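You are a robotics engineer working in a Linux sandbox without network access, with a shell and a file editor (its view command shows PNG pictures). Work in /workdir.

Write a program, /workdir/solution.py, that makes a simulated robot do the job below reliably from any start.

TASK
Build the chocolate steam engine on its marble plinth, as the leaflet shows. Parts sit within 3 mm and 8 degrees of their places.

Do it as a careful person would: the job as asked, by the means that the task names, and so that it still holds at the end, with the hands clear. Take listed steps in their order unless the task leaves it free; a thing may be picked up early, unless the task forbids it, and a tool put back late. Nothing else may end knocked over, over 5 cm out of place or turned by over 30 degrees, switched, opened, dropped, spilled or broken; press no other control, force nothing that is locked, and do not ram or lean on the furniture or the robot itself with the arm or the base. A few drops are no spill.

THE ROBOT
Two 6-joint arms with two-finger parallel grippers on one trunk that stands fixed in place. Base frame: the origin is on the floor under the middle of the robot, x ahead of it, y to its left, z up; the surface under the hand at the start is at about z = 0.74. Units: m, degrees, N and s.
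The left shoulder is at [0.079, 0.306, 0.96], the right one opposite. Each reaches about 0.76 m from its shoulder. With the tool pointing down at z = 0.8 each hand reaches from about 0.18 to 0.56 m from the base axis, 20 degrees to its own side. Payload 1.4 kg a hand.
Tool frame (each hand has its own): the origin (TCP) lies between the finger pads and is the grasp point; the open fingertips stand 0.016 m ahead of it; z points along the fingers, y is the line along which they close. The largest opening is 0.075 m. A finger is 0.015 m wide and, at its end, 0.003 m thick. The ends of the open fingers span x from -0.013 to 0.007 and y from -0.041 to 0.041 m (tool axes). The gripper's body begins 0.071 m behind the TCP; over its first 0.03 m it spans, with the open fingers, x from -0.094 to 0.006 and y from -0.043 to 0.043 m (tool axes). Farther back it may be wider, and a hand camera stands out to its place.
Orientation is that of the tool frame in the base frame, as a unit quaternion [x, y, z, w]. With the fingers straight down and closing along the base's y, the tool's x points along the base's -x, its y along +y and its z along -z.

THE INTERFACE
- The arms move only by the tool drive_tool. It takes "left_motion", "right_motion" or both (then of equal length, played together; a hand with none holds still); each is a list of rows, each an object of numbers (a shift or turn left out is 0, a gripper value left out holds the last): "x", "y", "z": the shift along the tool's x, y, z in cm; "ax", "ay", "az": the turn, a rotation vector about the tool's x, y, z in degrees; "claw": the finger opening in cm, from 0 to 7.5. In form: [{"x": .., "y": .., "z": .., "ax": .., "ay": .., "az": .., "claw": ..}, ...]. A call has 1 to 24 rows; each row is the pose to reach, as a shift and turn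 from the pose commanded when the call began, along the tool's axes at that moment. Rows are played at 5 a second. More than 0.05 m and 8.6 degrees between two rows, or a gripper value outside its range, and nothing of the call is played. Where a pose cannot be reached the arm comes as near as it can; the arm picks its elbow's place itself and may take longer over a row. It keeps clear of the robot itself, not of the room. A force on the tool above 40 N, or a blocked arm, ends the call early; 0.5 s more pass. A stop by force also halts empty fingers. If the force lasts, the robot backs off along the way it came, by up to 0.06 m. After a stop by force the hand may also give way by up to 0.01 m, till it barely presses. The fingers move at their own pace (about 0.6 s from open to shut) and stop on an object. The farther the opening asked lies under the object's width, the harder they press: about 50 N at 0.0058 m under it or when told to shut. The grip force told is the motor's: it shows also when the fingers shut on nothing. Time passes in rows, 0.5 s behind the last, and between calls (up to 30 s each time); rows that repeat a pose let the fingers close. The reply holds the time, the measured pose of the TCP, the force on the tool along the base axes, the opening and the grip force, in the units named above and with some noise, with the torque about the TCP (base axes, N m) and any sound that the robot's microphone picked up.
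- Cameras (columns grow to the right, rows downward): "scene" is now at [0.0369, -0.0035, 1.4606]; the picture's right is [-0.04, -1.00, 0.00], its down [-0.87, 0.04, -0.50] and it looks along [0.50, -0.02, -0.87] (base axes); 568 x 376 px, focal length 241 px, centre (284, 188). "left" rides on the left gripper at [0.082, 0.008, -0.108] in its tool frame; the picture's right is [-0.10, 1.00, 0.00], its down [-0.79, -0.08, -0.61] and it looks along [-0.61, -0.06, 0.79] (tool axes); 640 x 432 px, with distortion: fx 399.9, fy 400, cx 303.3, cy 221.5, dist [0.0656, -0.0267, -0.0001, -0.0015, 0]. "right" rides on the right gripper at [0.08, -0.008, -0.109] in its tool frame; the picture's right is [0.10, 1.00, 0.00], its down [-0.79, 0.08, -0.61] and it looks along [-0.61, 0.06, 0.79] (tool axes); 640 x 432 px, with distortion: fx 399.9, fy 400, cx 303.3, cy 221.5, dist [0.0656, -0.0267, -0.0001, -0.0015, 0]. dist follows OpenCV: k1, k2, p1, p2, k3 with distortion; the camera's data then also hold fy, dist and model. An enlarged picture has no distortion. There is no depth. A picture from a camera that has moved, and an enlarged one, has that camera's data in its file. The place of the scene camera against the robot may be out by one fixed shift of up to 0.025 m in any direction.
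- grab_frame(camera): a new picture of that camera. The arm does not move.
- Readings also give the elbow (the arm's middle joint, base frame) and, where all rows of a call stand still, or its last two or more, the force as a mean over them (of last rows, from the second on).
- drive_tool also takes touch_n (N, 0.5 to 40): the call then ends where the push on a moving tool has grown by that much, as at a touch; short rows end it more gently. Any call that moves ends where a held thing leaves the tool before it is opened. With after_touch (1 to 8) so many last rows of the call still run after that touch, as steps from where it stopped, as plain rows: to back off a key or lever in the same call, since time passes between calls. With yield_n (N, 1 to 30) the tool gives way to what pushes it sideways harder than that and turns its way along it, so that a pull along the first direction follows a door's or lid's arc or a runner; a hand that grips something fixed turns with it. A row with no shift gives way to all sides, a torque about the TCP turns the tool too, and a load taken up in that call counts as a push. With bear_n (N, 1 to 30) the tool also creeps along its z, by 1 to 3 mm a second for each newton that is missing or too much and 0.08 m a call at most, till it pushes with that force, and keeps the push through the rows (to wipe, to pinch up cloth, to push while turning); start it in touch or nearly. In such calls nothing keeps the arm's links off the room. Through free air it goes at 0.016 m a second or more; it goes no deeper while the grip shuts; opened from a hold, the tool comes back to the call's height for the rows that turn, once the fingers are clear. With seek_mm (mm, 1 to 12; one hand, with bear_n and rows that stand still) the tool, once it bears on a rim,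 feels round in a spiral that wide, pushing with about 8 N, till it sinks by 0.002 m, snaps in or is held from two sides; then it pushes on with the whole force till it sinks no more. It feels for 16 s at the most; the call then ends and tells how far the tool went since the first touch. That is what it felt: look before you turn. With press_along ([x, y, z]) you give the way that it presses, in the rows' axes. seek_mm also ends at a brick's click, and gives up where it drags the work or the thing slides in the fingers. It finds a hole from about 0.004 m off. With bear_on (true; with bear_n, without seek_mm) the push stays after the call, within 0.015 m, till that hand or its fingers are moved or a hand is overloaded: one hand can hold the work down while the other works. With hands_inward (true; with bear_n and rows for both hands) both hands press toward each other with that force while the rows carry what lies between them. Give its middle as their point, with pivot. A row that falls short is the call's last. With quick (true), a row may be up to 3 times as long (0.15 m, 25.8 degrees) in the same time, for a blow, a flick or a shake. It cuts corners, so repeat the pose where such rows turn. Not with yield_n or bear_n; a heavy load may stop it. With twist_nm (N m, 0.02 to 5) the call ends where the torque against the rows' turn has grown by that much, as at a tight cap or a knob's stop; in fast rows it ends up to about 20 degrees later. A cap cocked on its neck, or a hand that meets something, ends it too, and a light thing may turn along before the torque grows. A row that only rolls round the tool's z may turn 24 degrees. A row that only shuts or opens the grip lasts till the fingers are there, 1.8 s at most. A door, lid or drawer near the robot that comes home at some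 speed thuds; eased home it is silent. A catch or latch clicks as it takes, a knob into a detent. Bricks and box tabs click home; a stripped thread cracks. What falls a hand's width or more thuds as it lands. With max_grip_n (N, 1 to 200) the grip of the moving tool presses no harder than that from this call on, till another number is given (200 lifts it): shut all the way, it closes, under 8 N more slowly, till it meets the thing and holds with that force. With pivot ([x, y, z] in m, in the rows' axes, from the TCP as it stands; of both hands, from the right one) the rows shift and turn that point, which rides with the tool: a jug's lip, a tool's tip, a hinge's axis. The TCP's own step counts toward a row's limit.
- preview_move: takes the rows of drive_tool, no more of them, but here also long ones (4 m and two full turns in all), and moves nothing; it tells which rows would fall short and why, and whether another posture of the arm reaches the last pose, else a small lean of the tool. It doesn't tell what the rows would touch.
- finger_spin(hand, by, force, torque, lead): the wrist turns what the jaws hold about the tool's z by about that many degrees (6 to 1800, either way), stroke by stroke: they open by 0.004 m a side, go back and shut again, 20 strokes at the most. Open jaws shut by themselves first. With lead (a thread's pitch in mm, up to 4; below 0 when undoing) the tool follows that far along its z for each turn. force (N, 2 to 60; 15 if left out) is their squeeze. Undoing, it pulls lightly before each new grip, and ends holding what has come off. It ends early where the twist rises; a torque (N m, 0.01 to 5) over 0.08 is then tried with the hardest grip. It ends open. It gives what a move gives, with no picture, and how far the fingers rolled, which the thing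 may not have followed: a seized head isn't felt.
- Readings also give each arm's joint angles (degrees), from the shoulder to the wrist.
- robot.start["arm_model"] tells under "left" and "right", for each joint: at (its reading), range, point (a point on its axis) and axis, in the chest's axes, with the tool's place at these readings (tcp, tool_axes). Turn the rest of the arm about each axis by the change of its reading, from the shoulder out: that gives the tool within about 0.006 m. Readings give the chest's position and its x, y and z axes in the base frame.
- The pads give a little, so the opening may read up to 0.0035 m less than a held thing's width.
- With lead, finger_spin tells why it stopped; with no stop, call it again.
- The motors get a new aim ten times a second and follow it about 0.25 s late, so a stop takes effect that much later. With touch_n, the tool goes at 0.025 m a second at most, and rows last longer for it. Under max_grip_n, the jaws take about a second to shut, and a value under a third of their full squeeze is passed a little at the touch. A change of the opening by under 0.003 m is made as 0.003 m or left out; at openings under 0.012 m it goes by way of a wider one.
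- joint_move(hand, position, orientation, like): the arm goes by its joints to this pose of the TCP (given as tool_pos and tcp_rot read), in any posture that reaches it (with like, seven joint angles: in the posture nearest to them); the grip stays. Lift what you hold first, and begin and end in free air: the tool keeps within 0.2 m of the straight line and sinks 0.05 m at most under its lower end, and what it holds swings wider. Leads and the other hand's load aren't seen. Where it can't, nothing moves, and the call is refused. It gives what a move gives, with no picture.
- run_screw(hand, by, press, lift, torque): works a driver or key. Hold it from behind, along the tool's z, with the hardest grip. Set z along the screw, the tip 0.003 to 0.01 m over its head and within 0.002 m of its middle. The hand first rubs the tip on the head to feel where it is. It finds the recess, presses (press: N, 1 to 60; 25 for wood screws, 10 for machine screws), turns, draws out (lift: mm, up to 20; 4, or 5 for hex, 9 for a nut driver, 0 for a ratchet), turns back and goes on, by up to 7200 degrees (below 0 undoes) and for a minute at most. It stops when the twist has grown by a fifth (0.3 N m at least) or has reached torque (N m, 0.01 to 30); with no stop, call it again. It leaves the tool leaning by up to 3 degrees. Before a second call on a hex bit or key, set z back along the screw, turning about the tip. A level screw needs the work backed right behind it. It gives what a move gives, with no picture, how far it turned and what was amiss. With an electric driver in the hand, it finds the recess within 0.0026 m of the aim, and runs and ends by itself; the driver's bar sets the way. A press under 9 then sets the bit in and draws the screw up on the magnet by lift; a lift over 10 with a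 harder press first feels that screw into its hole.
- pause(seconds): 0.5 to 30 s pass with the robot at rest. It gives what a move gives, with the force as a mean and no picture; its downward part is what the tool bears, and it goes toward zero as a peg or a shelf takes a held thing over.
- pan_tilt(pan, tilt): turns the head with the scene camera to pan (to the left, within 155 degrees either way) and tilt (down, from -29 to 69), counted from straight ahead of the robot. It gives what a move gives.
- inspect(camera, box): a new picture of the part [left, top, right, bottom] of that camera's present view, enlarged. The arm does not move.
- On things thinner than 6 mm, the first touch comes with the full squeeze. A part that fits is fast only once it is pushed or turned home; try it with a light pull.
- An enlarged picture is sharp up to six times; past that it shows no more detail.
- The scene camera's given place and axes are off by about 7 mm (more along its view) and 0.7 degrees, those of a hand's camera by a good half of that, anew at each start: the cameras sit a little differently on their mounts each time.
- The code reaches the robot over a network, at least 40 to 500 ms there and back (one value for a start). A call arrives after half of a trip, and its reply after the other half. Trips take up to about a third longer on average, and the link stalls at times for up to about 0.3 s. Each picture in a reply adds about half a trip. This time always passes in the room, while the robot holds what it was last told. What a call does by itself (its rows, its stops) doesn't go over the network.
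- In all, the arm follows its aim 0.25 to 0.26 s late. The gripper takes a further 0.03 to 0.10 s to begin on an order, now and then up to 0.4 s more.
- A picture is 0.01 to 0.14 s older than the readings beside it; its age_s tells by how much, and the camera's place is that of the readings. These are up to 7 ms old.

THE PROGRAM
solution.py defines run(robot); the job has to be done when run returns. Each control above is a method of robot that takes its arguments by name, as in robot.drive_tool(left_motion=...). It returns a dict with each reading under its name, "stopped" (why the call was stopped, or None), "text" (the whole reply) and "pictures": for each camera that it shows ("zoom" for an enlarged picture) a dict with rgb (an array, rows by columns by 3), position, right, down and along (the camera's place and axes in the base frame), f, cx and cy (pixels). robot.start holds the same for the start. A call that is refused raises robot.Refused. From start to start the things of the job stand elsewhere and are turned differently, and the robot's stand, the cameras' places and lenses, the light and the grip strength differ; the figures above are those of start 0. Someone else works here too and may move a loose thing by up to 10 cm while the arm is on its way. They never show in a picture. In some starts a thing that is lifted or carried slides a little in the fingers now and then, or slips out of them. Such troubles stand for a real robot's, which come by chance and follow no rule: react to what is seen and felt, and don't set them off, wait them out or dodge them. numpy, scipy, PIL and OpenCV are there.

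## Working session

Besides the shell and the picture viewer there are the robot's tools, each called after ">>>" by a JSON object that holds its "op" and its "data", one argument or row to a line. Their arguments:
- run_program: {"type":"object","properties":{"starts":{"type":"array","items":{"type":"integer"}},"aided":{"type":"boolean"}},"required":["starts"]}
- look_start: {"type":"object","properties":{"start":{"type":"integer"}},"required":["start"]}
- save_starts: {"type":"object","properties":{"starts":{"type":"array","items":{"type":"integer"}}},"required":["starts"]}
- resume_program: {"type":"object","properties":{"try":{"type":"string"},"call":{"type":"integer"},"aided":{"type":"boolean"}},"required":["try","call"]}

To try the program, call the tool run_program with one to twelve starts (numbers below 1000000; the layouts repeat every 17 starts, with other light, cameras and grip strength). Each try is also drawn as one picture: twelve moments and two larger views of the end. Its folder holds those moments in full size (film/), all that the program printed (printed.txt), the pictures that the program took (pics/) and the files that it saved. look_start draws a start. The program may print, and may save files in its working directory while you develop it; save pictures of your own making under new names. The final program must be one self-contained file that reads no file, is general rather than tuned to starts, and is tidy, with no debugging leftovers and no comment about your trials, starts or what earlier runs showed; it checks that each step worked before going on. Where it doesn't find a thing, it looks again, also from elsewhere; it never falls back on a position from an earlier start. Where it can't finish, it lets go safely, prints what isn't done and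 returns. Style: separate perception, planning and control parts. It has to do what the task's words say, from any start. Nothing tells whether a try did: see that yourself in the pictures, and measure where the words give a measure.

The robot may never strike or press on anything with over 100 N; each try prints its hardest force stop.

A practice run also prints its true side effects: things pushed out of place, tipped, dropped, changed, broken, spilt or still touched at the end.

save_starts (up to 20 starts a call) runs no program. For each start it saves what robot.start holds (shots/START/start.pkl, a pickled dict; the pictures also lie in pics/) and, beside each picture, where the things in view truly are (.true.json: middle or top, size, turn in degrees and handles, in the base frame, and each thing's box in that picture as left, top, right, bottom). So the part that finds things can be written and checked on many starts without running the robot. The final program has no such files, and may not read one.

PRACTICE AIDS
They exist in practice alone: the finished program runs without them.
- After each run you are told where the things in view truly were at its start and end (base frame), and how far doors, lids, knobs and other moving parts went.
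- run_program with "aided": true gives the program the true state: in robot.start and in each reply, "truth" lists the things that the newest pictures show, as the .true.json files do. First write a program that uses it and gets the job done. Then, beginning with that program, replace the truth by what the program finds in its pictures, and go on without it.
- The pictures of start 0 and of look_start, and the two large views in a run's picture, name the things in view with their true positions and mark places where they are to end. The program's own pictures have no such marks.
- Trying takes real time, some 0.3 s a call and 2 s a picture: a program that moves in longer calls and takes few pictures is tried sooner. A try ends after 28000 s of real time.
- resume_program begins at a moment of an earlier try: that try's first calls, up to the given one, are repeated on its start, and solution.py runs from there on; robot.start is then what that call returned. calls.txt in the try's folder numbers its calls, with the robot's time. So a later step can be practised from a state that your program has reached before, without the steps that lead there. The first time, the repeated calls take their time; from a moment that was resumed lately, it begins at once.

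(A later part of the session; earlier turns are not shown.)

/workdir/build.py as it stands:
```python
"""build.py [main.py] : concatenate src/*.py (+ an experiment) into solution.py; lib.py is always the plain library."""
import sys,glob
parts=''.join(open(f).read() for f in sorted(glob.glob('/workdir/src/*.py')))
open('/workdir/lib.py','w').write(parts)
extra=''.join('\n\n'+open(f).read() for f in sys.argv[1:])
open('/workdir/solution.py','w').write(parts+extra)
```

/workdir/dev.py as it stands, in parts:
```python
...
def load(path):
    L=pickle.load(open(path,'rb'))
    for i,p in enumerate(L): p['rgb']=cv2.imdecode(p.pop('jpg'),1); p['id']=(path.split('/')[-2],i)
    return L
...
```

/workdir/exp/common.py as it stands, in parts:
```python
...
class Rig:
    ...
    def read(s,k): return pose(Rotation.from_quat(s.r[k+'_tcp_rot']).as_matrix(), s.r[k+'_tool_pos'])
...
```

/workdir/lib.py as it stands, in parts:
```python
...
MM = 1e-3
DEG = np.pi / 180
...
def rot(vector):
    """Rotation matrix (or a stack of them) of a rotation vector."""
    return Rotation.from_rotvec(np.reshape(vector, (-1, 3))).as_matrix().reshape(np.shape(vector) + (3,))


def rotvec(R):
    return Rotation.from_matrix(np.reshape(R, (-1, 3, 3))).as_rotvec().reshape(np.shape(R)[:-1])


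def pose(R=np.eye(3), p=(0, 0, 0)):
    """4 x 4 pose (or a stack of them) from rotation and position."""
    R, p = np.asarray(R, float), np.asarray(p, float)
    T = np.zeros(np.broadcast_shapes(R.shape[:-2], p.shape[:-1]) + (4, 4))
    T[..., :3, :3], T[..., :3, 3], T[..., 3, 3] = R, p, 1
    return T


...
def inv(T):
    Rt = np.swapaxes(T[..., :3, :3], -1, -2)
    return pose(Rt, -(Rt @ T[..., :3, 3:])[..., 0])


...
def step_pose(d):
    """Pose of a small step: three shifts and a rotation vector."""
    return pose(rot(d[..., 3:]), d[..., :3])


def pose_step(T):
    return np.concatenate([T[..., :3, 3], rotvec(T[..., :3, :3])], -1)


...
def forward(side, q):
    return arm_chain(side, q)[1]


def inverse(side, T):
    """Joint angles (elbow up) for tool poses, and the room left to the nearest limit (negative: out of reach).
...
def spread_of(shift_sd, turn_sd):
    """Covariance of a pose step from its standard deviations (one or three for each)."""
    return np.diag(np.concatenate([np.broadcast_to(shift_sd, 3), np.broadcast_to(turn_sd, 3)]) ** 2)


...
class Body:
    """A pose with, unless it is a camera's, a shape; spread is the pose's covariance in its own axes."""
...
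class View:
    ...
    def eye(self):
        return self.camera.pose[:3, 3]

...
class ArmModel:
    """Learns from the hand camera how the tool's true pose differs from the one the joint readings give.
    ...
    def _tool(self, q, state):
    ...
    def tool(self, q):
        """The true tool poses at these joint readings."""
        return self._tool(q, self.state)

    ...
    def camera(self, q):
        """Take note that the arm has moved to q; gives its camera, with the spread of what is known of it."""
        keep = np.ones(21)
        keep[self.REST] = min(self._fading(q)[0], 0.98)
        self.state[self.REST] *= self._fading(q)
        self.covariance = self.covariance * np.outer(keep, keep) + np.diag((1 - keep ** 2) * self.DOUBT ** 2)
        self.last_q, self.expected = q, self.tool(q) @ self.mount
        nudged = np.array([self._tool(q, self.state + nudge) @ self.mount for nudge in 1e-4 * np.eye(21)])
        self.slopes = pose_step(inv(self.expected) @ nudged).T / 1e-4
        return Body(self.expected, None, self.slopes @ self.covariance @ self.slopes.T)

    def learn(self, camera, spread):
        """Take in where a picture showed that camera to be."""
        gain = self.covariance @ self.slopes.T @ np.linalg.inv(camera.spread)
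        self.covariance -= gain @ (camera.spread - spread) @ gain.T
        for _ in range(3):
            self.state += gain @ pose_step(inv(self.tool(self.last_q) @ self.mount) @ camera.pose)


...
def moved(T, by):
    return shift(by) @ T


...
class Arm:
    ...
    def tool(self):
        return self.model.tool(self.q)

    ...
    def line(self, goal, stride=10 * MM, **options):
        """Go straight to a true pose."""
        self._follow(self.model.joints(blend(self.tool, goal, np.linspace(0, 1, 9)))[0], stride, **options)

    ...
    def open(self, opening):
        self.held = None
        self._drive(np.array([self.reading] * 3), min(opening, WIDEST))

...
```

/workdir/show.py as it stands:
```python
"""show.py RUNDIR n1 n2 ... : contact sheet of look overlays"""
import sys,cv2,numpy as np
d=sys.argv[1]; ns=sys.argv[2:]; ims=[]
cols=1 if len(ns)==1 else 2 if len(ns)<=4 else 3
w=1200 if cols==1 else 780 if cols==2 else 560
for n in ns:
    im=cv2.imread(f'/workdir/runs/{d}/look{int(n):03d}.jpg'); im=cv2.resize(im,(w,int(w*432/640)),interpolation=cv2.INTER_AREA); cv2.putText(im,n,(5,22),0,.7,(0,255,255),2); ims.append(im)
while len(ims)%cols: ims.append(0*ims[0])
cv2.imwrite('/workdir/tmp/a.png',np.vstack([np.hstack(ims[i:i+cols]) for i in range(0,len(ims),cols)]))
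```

View /workdir/tmp/a.png

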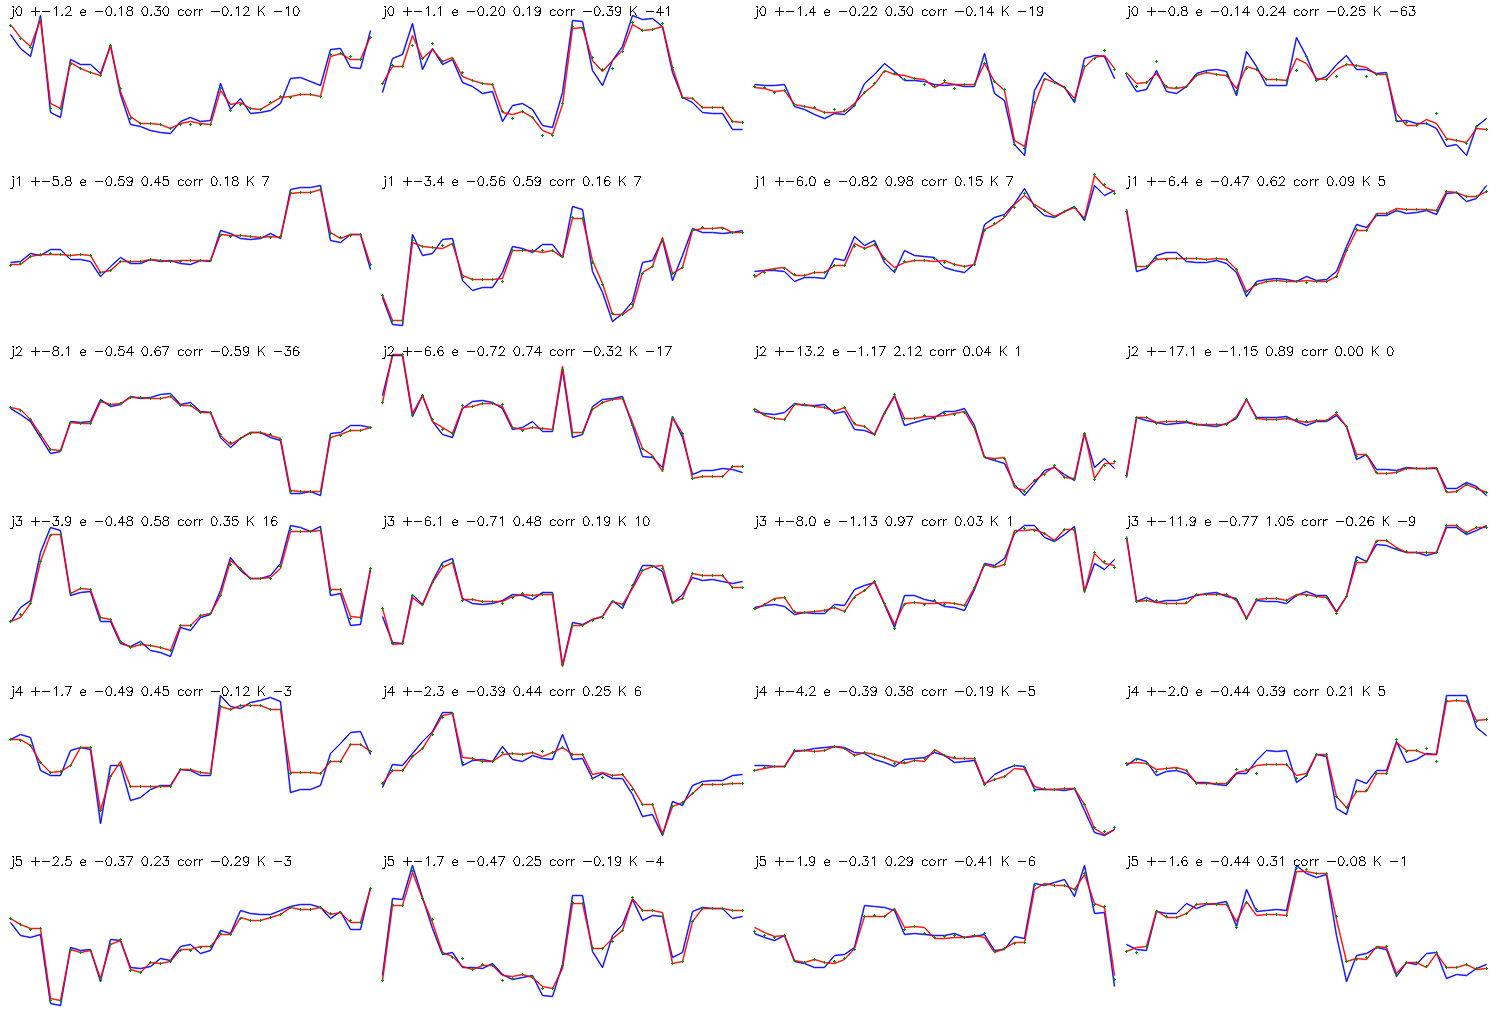

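```bash
cd /workdir && cat > tmp/t.py <<'EOF'
import sys; sys.path.insert(0,'/workdir')
from lib import *
import pickle
np.set_printoptions(precision=2,suppress=True,linewidth=200)
im=np.full((6*170,1500,3),255,np.uint8)
for a,(st,side) in enumerate([(2,'left'),(2,'right'),(10,'left'),(10,'right')]):
    L=pickle.load(open(f'runs/013_start{st}/log.pkl','rb'))
    R=[l for l in L if l[0]==side]
    qc=np.array([inverse(side,l[2][-1])[0] for l in R]); q2=np.array([inverse(side,l[4][1])[0] for l in R]); q3=np.array([inverse(side,l[5][1])[0] for l in R])
    rows=np.array([len(l[2]) for l in R])
    e=(qc-q2)/DEG; d=np.vstack([np.zeros(6),q2[1:]-q3[:-1]])/DEG
    print(st,side,'mean e',e.reshape(4,37,6).mean(1).ravel())
    for k in range(3):
        s=slice(37*k+1,37*k+37); E=e[s]-e[s].mean(0)
        for j in range(6):
            x0,y0=187+a*375,85+170*j
            cv2.line(im,(x0-170,y0),(x0+170,y0),(200,200,200)); cv2.line(im,(x0,y0-75),(x0,y0+75),(200,200,200))
            for x,y,r in zip(d[s,j],E[:,j],rows[s]):
                cv2.circle(im,(int(x0+np.sign(x)*np.sqrt(abs(x))*90),int(y0-y*(200 if j==0 else 80))),2,{1:(0,0,255),3:(0,160,0),8:(255,0,0)}[r],-1)
cv2.imwrite('tmp/a.png',im)
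EOF
python3 -c "exec(open('tmp/t.py').read())"
```

```text
2 left mean e [ 0.    0.01 -0.11  0.02  0.01 -0.01 -0.01 -0.01 -0.01 -0.05  0.04 -0.09  0.03  0.02 -0.21  0.11  0.04 -0.08  0.01 -0.09  0.11 -0.02  0.07  0.01]
2 right mean e [-0.05 -0.14 -0.03 -0.02  0.07 -0.09  0.02  0.1  -0.21  0.04  0.11 -0.03  0.    0.92 -2.09  1.25  0.24  0.08  0.01  1.34 -3.31  2.37  0.22  0.29]
10 left mean e [-0.    0.04 -0.07 -0.05 -0.05 -0.09  0.   -0.09 -0.06 -0.05  0.06 -0.09 -0.03  0.   -0.24  0.11  0.08 -0.15  0.01  0.09 -0.29  0.13 -0.02 -0.13]
10 right mean e [-0.03  0.06 -0.22  0.12 -0.04  0.02  0.    0.03 -0.24  0.09 -0.1   0.07  0.02  0.3  -0.97  0.59 -0.06 -0.04  0.01 -0.06 -0.17  0.14 -0.07  0.08]
```

View /workdir/tmp/a.png

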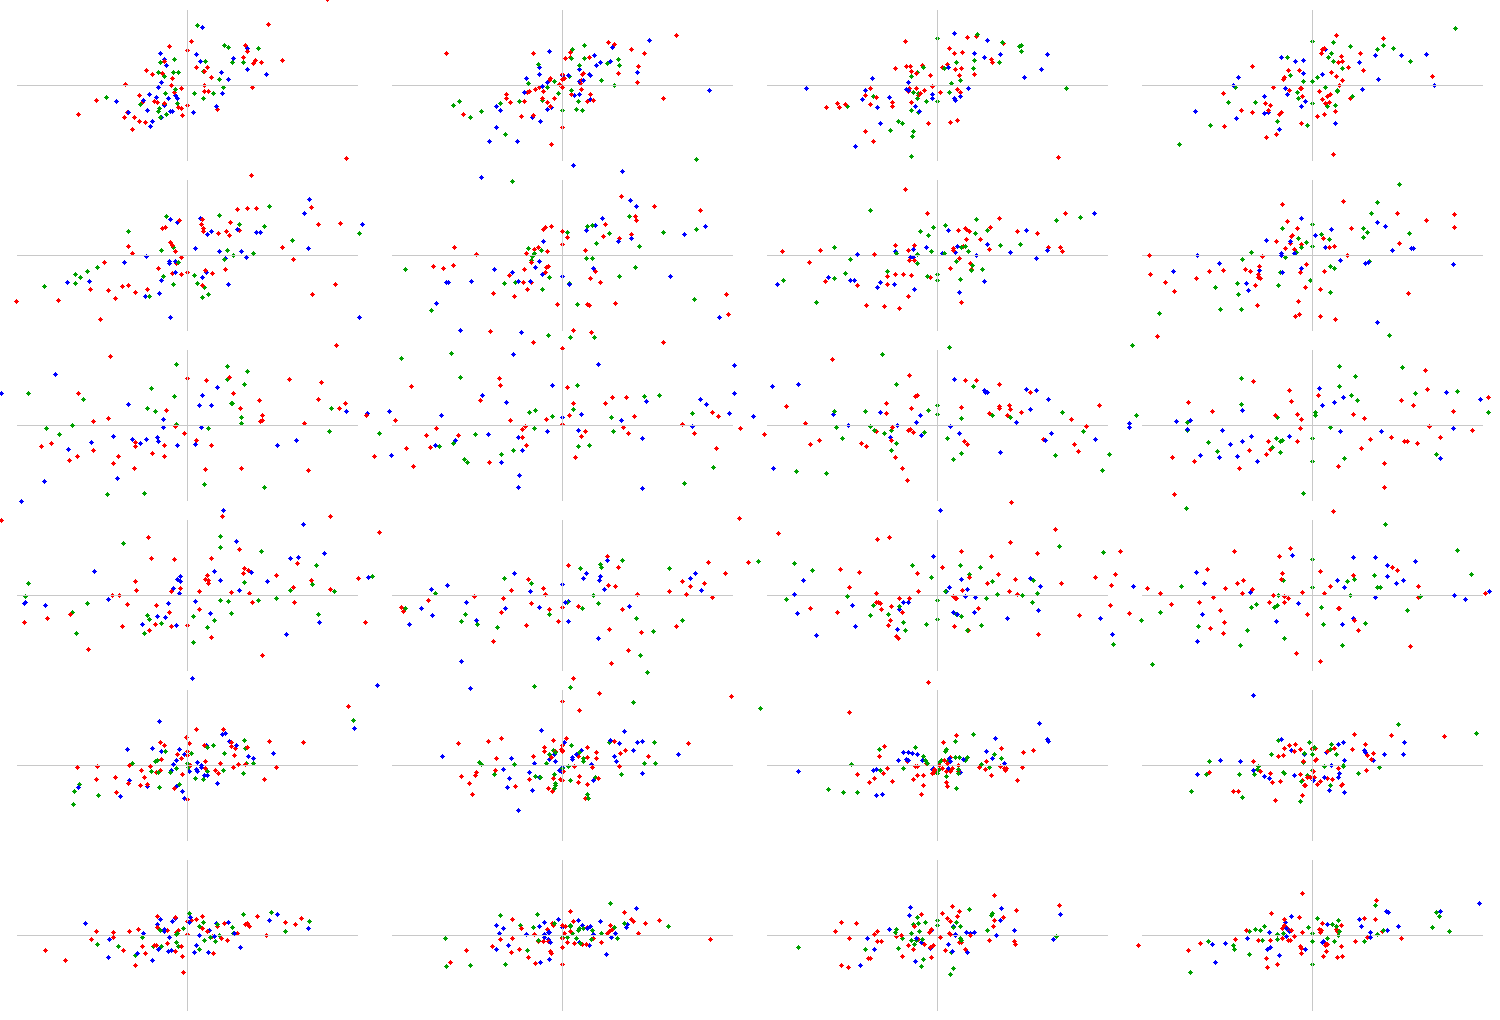

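```bash
cd /workdir && cat > tmp/t.py <<'EOF'
import sys; sys.path.insert(0,'/workdir')
from lib import *
import pickle
np.set_printoptions(precision=2,suppress=True,linewidth=200)
im=np.full((2*400,1500,3),255,np.uint8)
for a,(st,side) in enumerate([(2,'left'),(2,'right'),(10,'left'),(10,'right')]):
    L=pickle.load(open(f'runs/013_start{st}/log.pkl','rb'))
    R=[l for l in L if l[0]==side]
    C=np.array([l[2][-1] for l in R]); M=np.array([l[4][1] for l in R]); M3=np.array([l[5][1] for l in R]); M1=np.array([l[3][1] for l in R])
    qc=inverse(side,C)[0]; q2=inverse(side,M)[0]; q3=inverse(side,M3)[0]
    rows=np.array([len(l[2]) for l in R])
    B=rot((10 if side=='left' else -10)*DEG*Z)
    E=(M[:,:3,3]-C[:,:3,3])@B.T/MM; E1=(M1[:,:3,3]-M[:,:3,3])@B.T/MM
    for k in range(4):
        s=slice(37*k+1,37*k+37); print(st,side,k,'mean',E[s].mean(0),'sd',E[s].std(0),'creep',E1[s].std(0),'ang',np.std(rotvec(M[s,:3,:3]@C[s,:3,:3].transpose(0,2,1)),0)/DEG)
    for k in range(2):
        s=np.arange(37*k+1,37*k+37); want=(qc[s]-q3[s-1]-(qc-q2)[s].mean(0))/DEG; got=(q2[s]-q3[s-1])/DEG
        for j in range(6):
            x0,y0=250+(j%3)*500,200+400*(j//3); sc=400 if j==0 else 160
            cv2.line(im,(x0-240,y0),(x0+240,y0),(200,200,200)); cv2.line(im,(x0-190,y0+190),(x0+190,y0-190),(200,200,200))
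            for x,y,r in zip(want[:,j]*sc,got[:,j]*sc,rows[s]):
                if abs(x)<240 and abs(y)<195: cv2.circle(im,(int(x0+x),int(y0-y)),2,{1:(0,0,255),3:(0,160,0),8:(255,0,0)}[r],-1)
cv2.imwrite('tmp/a.png',im)
EOF
python3 -c "exec(open('tmp/t.py').read())"
```

```text
2 left 0 mean [-0.43 -0.08 -0.35] sd [0.55 0.83 1.26] creep [0.13 0.18 0.13] ang [0.23 0.28 0.18]
2 left 1 mean [-0.22 -0.02 -0.22] sd [0.55 0.91 1.82] creep [0.16 0.31 0.25] ang [0.18 0.26 0.16]
2 left 2 mean [-0.29 -0.34 -0.93] sd [0.61 1.06 2.98] creep [0.14 0.37 0.36] ang [0.17 0.35 0.15]
2 left 3 mean [ 0.16 -0.36 -0.28] sd [0.56 0.77 3.24] creep [0.14 0.53 0.47] ang [0.18 0.3  0.14]
2 right 0 mean [-0.34  0.18 -0.86] sd [0.62 0.65 1.33] creep [0.14 0.29 0.14] ang [0.17 0.21 0.16]
2 right 1 mean [-0.7  -0.41 -0.28] sd [0.55 0.77 2.5 ] creep [0.1  0.21 0.16] ang [0.2  0.34 0.12]
2 right 2 mean [-1.06 -0.76 -1.3 ] sd [1.34 0.8  3.58] creep [0.37 0.41 0.64] ang [0.16 0.44 0.16]
2 right 3 mean [-2.26 -1.05 -2.09] sd [0.61 1.08 4.25] creep [0.1  0.32 0.29] ang [0.16 0.45 0.15]
10 left 0 mean [-0.53  0.23 -0.02] sd [0.7  0.8  1.23] creep [0.17 0.18 0.31] ang [0.15 0.23 0.16]
10 left 1 mean [-0.52 -0.13 -0.98] sd [0.55 0.9  1.63] creep [0.18 0.35 0.28] ang [0.17 0.23 0.2 ]
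10 left 2 mean [-0.57  0.24 -1.33] sd [0.95 1.   3.25] creep [0.24 0.38 0.53] ang [0.12 0.35 0.14]
10 left 3 mean [-0.4   0.02 -0.63] sd [0.42 1.33 3.64] creep [0.18 0.35 0.4 ] ang [0.19 0.33 0.16]
10 right 0 mean [-0.52  0.28 -0.55] sd [0.58 0.84 1.21] creep [0.2  0.17 0.29] ang [0.19 0.2  0.16]
10 right 1 mean [-0.77  0.31 -0.77] sd [0.61 0.75 1.97] creep [0.09 0.28 0.22] ang [0.17 0.29 0.16]
10 right 2 mean [-0.7   0.02 -1.99] sd [0.63 0.77 2.85] creep [0.33 0.38 1.07] ang [0.2  0.31 0.12]
10 right 3 mean [-0.27 -0.04 -1.51] sd [0.62 0.84 3.7 ] creep [0.22 0.53 0.51] ang [0.17 0.45 0.18]
```

View /workdir/tmp/a.png

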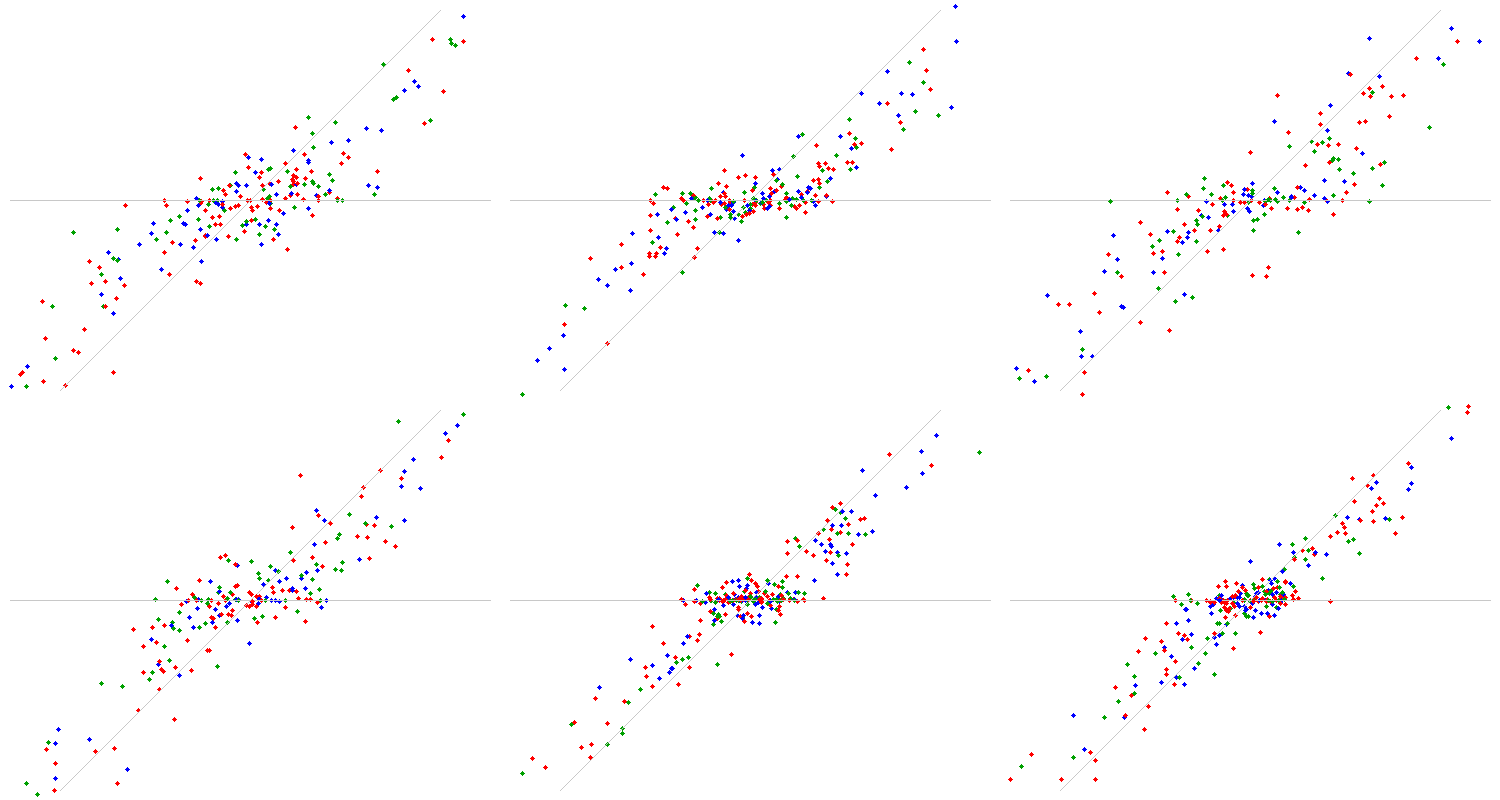

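```bash
cd /workdir && sed -n '291,320p' runs/012_start2/log.txt | cut -c1-170; python3 show.py 012_start2 93 94 95 96
```

```text
[ 576   760   70]   close gap 41.1 F 21.0 moved [ 0.   0.2  0.5  0.  -0.   0.2]
[ 577   761   70]   line miss [3.  0.3 4.7] 1.0 F=[-1.1 -0.1 -1.5]
[ 580   763   70] look97 l d=0.5mm 0.1deg sup 0.79 plin:0.67/92  held 0.85/283 [-0.1  0.  -0.6 -0.  -0.1  0. ]
[ 580   763   70] PLAN boiler in hand -> l cost 0.1 w42 seat4 tool (487,72,839) tilt 15v yaw 92 0.0s
[ 581   768   70]   travel l n=1 q=[-30.  50.  56.  66. -12.  56.] miss [ 1.  -0.3 -2. ] 0.4
[ 584   769   71] look98 l d=2.6mm 0.3deg sup 0.92   held 0.47/286 [ 0.1  0.  -0.1 -0.   0.   0. ]
[ 585   772   71]   line miss [-1.   0.1 -2. ] 0.4 F=[-0.6  0.  -1. ]
[ 588   776   71]   settle True n=3 from [-1.2  0.1 -2. ] 0.4 to [ 0.1 -0.4  1. ] 0.2 F=[-1.5  0.8 -0.4]
[ 591   778   71] look99 l d=1.3mm 0.2deg sup 0.94   held 0.49/283 [ 0.  -0.  -0.1  0.1 -0.  -0. ]
[ 592   781   71]   line miss [-0.7  1.  -7.3] 0.2 F=[ 1.2 -0.3  0.8]
[ 594   784   71]   settle False n=2 from [-0.8  1.  -7.3] 0.2 to [-1.   1.3 -6.1] 0.7 F=[-1.   0.7  5.4]
[ 597   785   72] look100 l d=1.3mm 0.2deg sup 0.94   held 0.50/278 [-0.  -0.  -0.1  0.1  0.8  0. ]
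[ 597   785   72]   lowered False [ 1.2 -1.7  8. ] 0.7 F=[-0.4  0.   6.2]
[ 598   788   72]   line miss [ 1.1 -0.7 10. ] 0.5 F=[-2.7  1.7 -1.4]
[ 603   795   72]   settle True n=5 from [-0.1  0.6  2.1] 0.7 to [ 0.2 -0.  -0.7] 0.1 F=[-0.3  0.8 -1.2]
[ 606   796   72] look101 l d=3.6mm 0.4deg sup 0.92   held 0.22/264 [ 0.   0.  -0.  -0.   0.1  0. ]
[ 607   799   72]   line miss [-1.4 -0.2 -4.6] 0.8 F=[ 4.1 -2.8  0. ]
[ 612   806   72]   settle False n=5 from [-1.8 -0.1 -4.6] 0.8 to [-0.9  0.2 -1.4] 0.4 F=[ 0.2 -0.6  3. ]
[ 615   807   72] look102 l d=4.3mm 0.5deg sup 0.93   held 0.16/260 [-0.  -0.  -0.1  0.1  0.4 -0. ]
[ 616   810   73]   line miss [ 0.5  1.1 -5.1] 0.4 F=[-0.6 -0.8  3.8]
[ 621   817   73]   settle False n=5 from [ 0.4  1.1 -5.1] 0.4 to [-0.3  1.  -3.2] 0.5 F=[-2.   0.3  8.7]
[ 624   818   73] look103 l d=1.7mm 0.3deg sup 0.92   held 0.19/249 [-0.2 -0.  -0.1  0.1  1.9  0. ]
[ 625   820   73]   line miss [-0.2  2.  -3.5] 0.4 F=[-1.  -0.8 10.9]
[ 630   828   73]   settle False n=5 from [-0.3  1.8 -3.5] 0.4 to [-1.1  1.6 -2.4] 0.6 F=[-1.4 -1.1 14.7]
[ 633   829   74] look104 l d=1.6mm 0.4deg sup 0.91   held 0.24/252 [-0.2 -0.  -0.3  0.4  2.1 -0.1]
[ 634   832   74]   line miss [ -1.2   2.3 -10.9] 0.8 F=[-1.9 -1.4 18. ]
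[ 636   835   74]   settle False n=2 from [ -1.5   2.  -10.9] 0.8 to [-6.3  3.4 -3.5] 2.0 F=[-2.3  0.6 18.1]
[ 639   836   75] look105 l d=2.4mm 0.4deg sup 0.86 cab:0.60/36 lamp:0.27/32  held 0.29/275 [-2.5  0.1 -4.3  1.3  4.8 -0.3]
[ 639   836   75]   lowered False [ 7.5 -4.8  9.1] 3.1 F=[-2.3  0.7 18.1]
[ 640   840   75]   line miss [-0.4 -0.  10.1] 0.3 F=[-2.1  0.3 13.3]
```

```bash
cd /workdir && python3 show.py 012_start2 97 98 100 102
```

```text
(no output)
```

View /workdir/tmp/a.png

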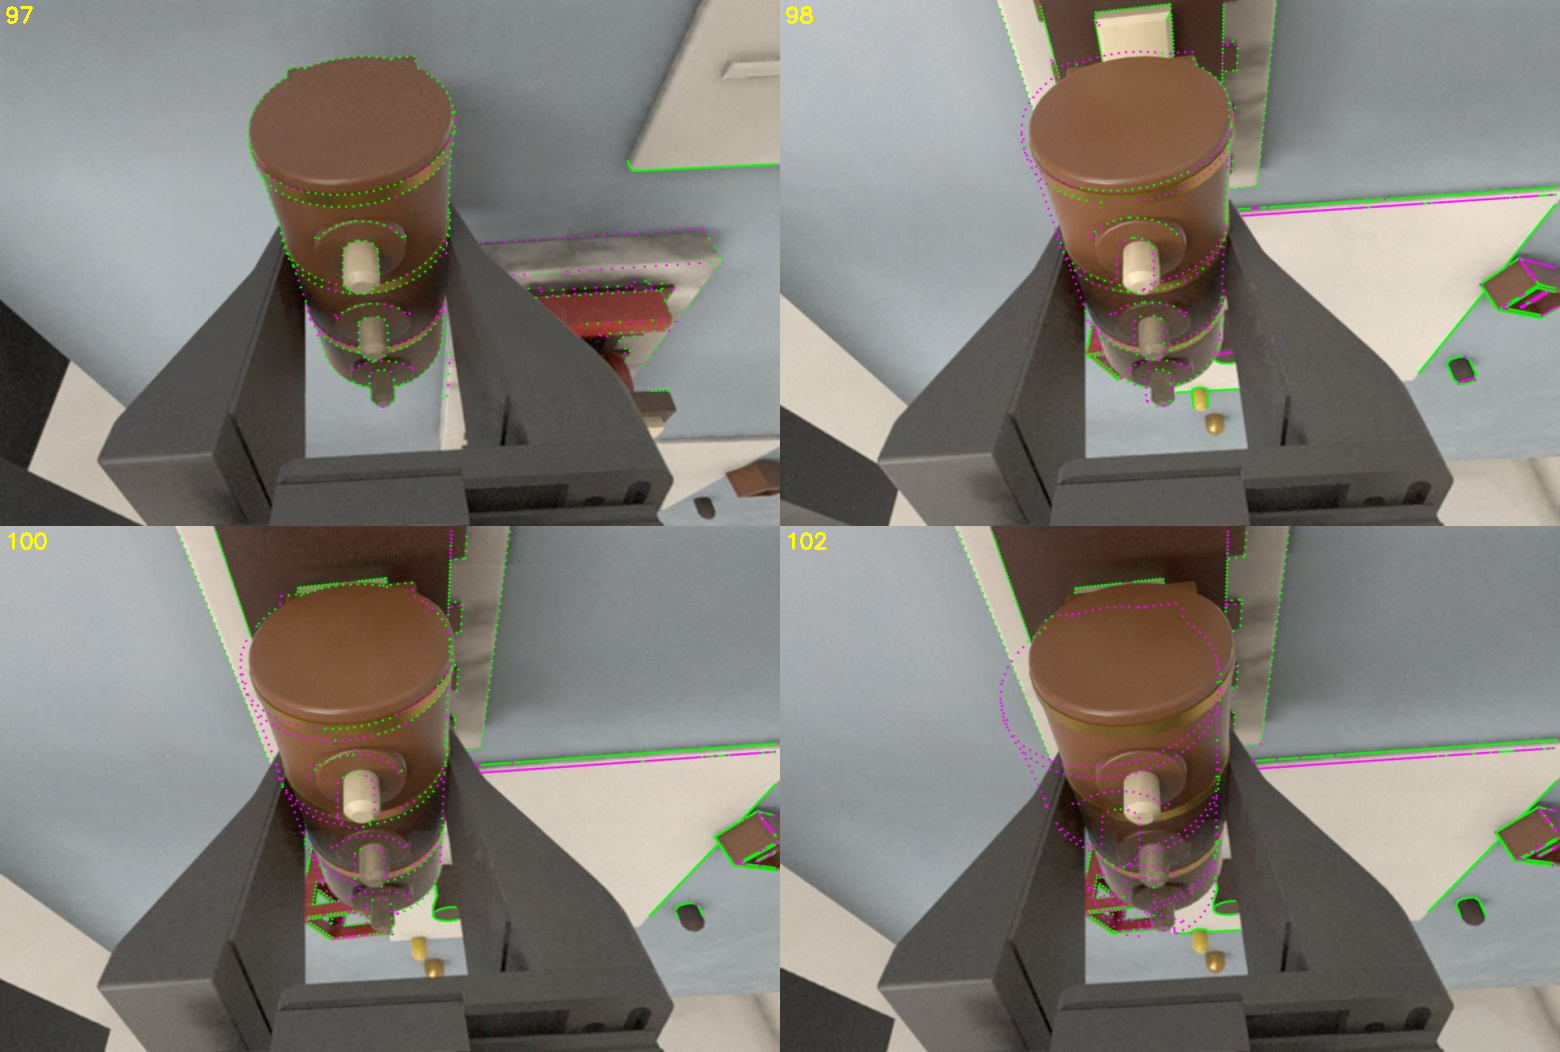

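```bash
cd /workdir && cat > tmp/t.py <<'EOF'
import sys; sys.path.insert(0,'/workdir')
from lib import *
import pickle,glob
np.set_printoptions(precision=2,suppress=True,linewidth=200)
for f in sorted(glob.glob('runs/012_start2/state0*.pkl')):
    S=pickle.load(open(f,'rb')); x,P,m=S['arms']['left'][:3]; D=ArmModel.DOUBT; N=P/np.outer(D,D)
    print(f[-8:],'asym %.1e'%np.abs(N-N.T).max(),'mineig %.1e'%np.linalg.eigvalsh(N+N.T).min(),x/D)
    print('   orth',['%.0e'%np.abs(T[:3,:3]@T[:3,:3].T-np.eye(3)).max() for n,T,s in S['things']][:20])
EOF
python3 -c "exec(open('tmp/t.py').read())"
```

```text
0049.pkl asym 5.3e-15 mineig 1.4e-05 [-0.1  -0.1   0.17  0.15 -0.83  0.63 -0.02 -0.13 -0.03  0.15  0.73  0.84 -0.25  0.53 -0.09  0.84 -0.21 -0.65 -0.44 -0.67  0.17]
   orth ['7e-16', '2e-15', '2e-15', '2e-15', '2e-15', '2e-15', '1e-15', '9e-16', '4e-16', '6e-16', '4e-16', '2e-15', '3e-16', '4e-16', '1e-15', '4e-16', '1e-15', '1e-15']
0129.pkl asym 1.2e-14 mineig 1.9e-06 [-0.05  0.15  0.09  0.08 -0.94  0.66 -0.18 -0.22  0.12  0.01  0.7   0.93 -0.14  0.92 -0.43  0.53  0.53  0.1  -0.09 -0.37 -0.54]
   orth ['7e-16', '2e-15', '3e-15', '2e-15', '2e-15', '2e-15', '1e-15', '8e-16', '4e-16', '6e-16', '4e-16', '3e-16', '4e-16', '1e-15', '4e-16', '1e-15', '1e-15', '3e-15']
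0267.pkl asym 4.2e-14 mineig 8.4e-08 [-0.09 -0.31  0.06  0.04 -0.93  0.56  0.45  0.37 -0.05 -0.12  0.8   0.99 -0.06  0.78 -0.83  1.5  -0.03 -2.98 -1.16 -0.94 -1.5 ]
   orth ['7e-16', '3e-15', '3e-15', '2e-15', '1e-15', '2e-15', '1e-15', '1e-15', '4e-16', '6e-16', '3e-16', '4e-16', '1e-15', '4e-16', '1e-15', '2e-15', '9e-16']
0385.pkl asym 3.4e-14 mineig 3.2e-07 [-0.08 -0.45  0.09 -0.01 -0.99  0.55  0.61  0.45 -0.1  -0.13  0.8   1.    0.04  1.05 -0.69 -0.26 -0.73  0.14 -0.37 -1.37 -0.03]
   orth ['7e-16', '3e-15', '3e-15', '2e-15', '1e-15', '2e-15', '6e-16', '1e-15', '1e-15', '6e-16', '1e-15', '4e-16', '1e-15', '4e-16', '1e-15', '1e-14', '9e-16', '1e-15']
0508.pkl asym 1.3e-14 mineig 9.5e-08 [-0.19 -0.17 -0.13 -0.02 -0.87  0.45  0.12  0.93 -0.32  0.06  0.81  1.07 -0.36  0.94 -0.5   2.15  0.53  0.91 -1.46 -0.36 -0.05]
   orth ['7e-16', '2e-15', '4e-15', '2e-15', '1e-15', '2e-15', '2e-15', '1e-15', '5e-15', '2e-15', '5e-15', '1e-15', '1e-15', '3e-15', '1e-14', '9e-16', '4e-15', '3e-15']
0562.pkl asym 1.4e-14 mineig 8.8e-07 [-0.2  -0.14 -0.13 -0.04 -0.84  0.44  0.11  0.95 -0.37  0.1   0.81  1.07 -0.26  0.8  -0.5  -1.09 -0.22  0.1   0.08  0.1  -0.23]
   orth ['7e-16', '4e-15', '4e-15', '2e-15', '2e-15', '2e-15', '1e-15', '6e-15', '2e-15', '5e-15', '2e-15', '2e-15', '3e-15', '1e-14', '2e-15', '5e-15', '3e-15', '9e-16']
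```

```bash
cd /workdir && cat > tmp/t.py <<'EOF'
import sys; sys.path.insert(0,'/workdir')
from lib import *
import pickle,glob,json
np.set_printoptions(precision=3,suppress=True,linewidth=200)
U=np.r_[[1e3]*3,[1/DEG]*3]
S=pickle.load(open('runs/012_start2/state0562.pkl','rb'))
m=ArmModel('left'); m.state,m.covariance,m.mount,m.last_q=S['arms']['left'][:4]
q=np.array([-30,50,56,66,-12,56.])*DEG
for i in range(3):
    c=m.camera(q); print('sd',np.sqrt(np.diag(c.spread))*U)
    c.pose=c.pose@step_pose(np.array([1,2,1,.1,.2,.1])/U); m.learn(c,spread_of(.1*MM,.05*DEG)); print(pose_step(inv(m.tool(q)@m.mount)@c.pose)*U)
EOF
python3 -c "exec(open('tmp/t.py').read())"; ls runs/012_start2/pics | tail -4; sed -n '600,607p' runs/012_start2/calls.txt | cut -c1-250
```

```text
sd [ 2.953 19.839 17.655  0.647  0.188  1.103]
[-0.789  4.789  4.249  0.107  0.076 -0.262]
sd [0.388 1.162 1.038 0.089 0.072 0.096]
[-0.  0. -0. -0.  0. -0.]
sd [0.344 0.344 0.314 0.077 0.077 0.077]
[-0.  0.  0. -0.  0. -0.]
734_zoom.json
734_zoom.png
735_zoom.json
735_zoom.png
600 790.6 s drive_tool
601 792.0 s drive_tool
602 793.4 s drive_tool
603 794.8 s drive_tool
604 796.2 s pause
605 796.5 s inspect
606 797.0 s inspect
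607 798.7 s drive_tool
```

```bash
cd /workdir && python3 - <<'EOF'
def sub(f,a,b,n=1):
    s=open(f).read(); assert s.count(a)>=1,(f,a); open(f,'w').write(s.replace(a,b,n))
sub('src/56_scene.py','''        self.last_q, self.expected = q, self.tool(q) @ self.mount
        nudged = np.array([self._tool(q, self.state + nudge) @ self.mount for nudge in 1e-4 * np.eye(21)])
        self.slopes = pose_step(inv(self.expected) @ nudged).T / 1e-4
        return Body(self.expected, None,''','''        self.last_q = q
        expected = self.tool(q) @ self.mount
        nudged = np.array([self._tool(q, self.state + nudge) @ self.mount for nudge in 1e-4 * np.eye(21)])
        self.slopes = pose_step(inv(expected) @ nudged).T / 1e-4
        return Body(expected, None,''')
EOF
cat > tmp/t.py <<'EOF'
import sys; sys.path.insert(0,'/workdir')
from lib import *
import pickle
from scipy.optimize import least_squares
np.set_printoptions(precision=2,suppress=True,linewidth=200)
D=[]
for st,side in [(2,'left'),(2,'right'),(10,'left'),(10,'right')]:
    L=pickle.load(open(f'runs/013_start{st}/log.pkl','rb')); R=[l for l in L if l[0]==side]
    C=np.array([l[2][-1] for l in R]); M=np.array([l[4][1] for l in R]); M3=np.array([l[5][1] for l in R]); rows=np.array([len(l[2]) for l in R])
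    for k in range(3):
        s=np.arange(37*k+1,37*k+37); off=(M[s,:3,3]-C[s,:3,3]).mean(0)
        qc=inverse(side,moved(C[s],off))[0]; D.append((side,k,qc,inverse(side,M3[s-1])[0],M[s],rows[s]))
def res(p,out=False):
    lag,slope=p[:6]*DEG,p[6:]; r=[]
    for side,k,qc,q0,M,rows in D:
        w=qc-q0; got=w-np.clip(w*slope,-lag,lag); P=forward(side,q0+got); B=rot((10 if side=='left' else -10)*DEG*Z)
        r.append(np.hstack([(P[:,:3,3]-M[:,:3,3])@B.T/MM*(1,1,.5),rotvec(P[:,:3,:3]@M[:,:3,:3].transpose(0,2,1))/DEG*2]))
    return r if out else np.ravel(r)
p=least_squares(res,np.r_[.11,.33,.2,.25,.2,.15,[.7]*6],loss='soft_l1').x; print(p)
for pp in (0*p,p):
    r=np.array(res(pp,True)).reshape(4,3,36,6); print(r.std((0,2))*(1,1,2,.5,.5,.5))
r=np.concatenate(res(p,True)); rows=np.concatenate([d[5] for d in D])
for n in (1,3,8): print(n,r[rows==n].std(0))
EOF
python3 build.py; python3 -c "exec(open('tmp/t.py').read())"
```

```text
[0.13 0.35 0.18 0.15 0.19 0.18 0.53 0.53 0.4  0.23 0.55 0.7 ]
[[0.62 0.78 1.26 0.2  0.24 0.17]
 [0.56 0.84 2.01 0.19 0.29 0.18]
 [0.93 0.92 3.18 0.2  0.38 0.15]]
[[0.49 0.42 0.71 0.13 0.14 0.13]
 [0.52 0.46 0.98 0.12 0.16 0.12]
 [0.9  0.47 2.27 0.15 0.25 0.12]]
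1 [0.68 0.48 0.81 0.3  0.42 0.25]
3 [0.61 0.42 0.62 0.25 0.35 0.24]
8 [0.69 0.44 0.76 0.24 0.36 0.24]
```

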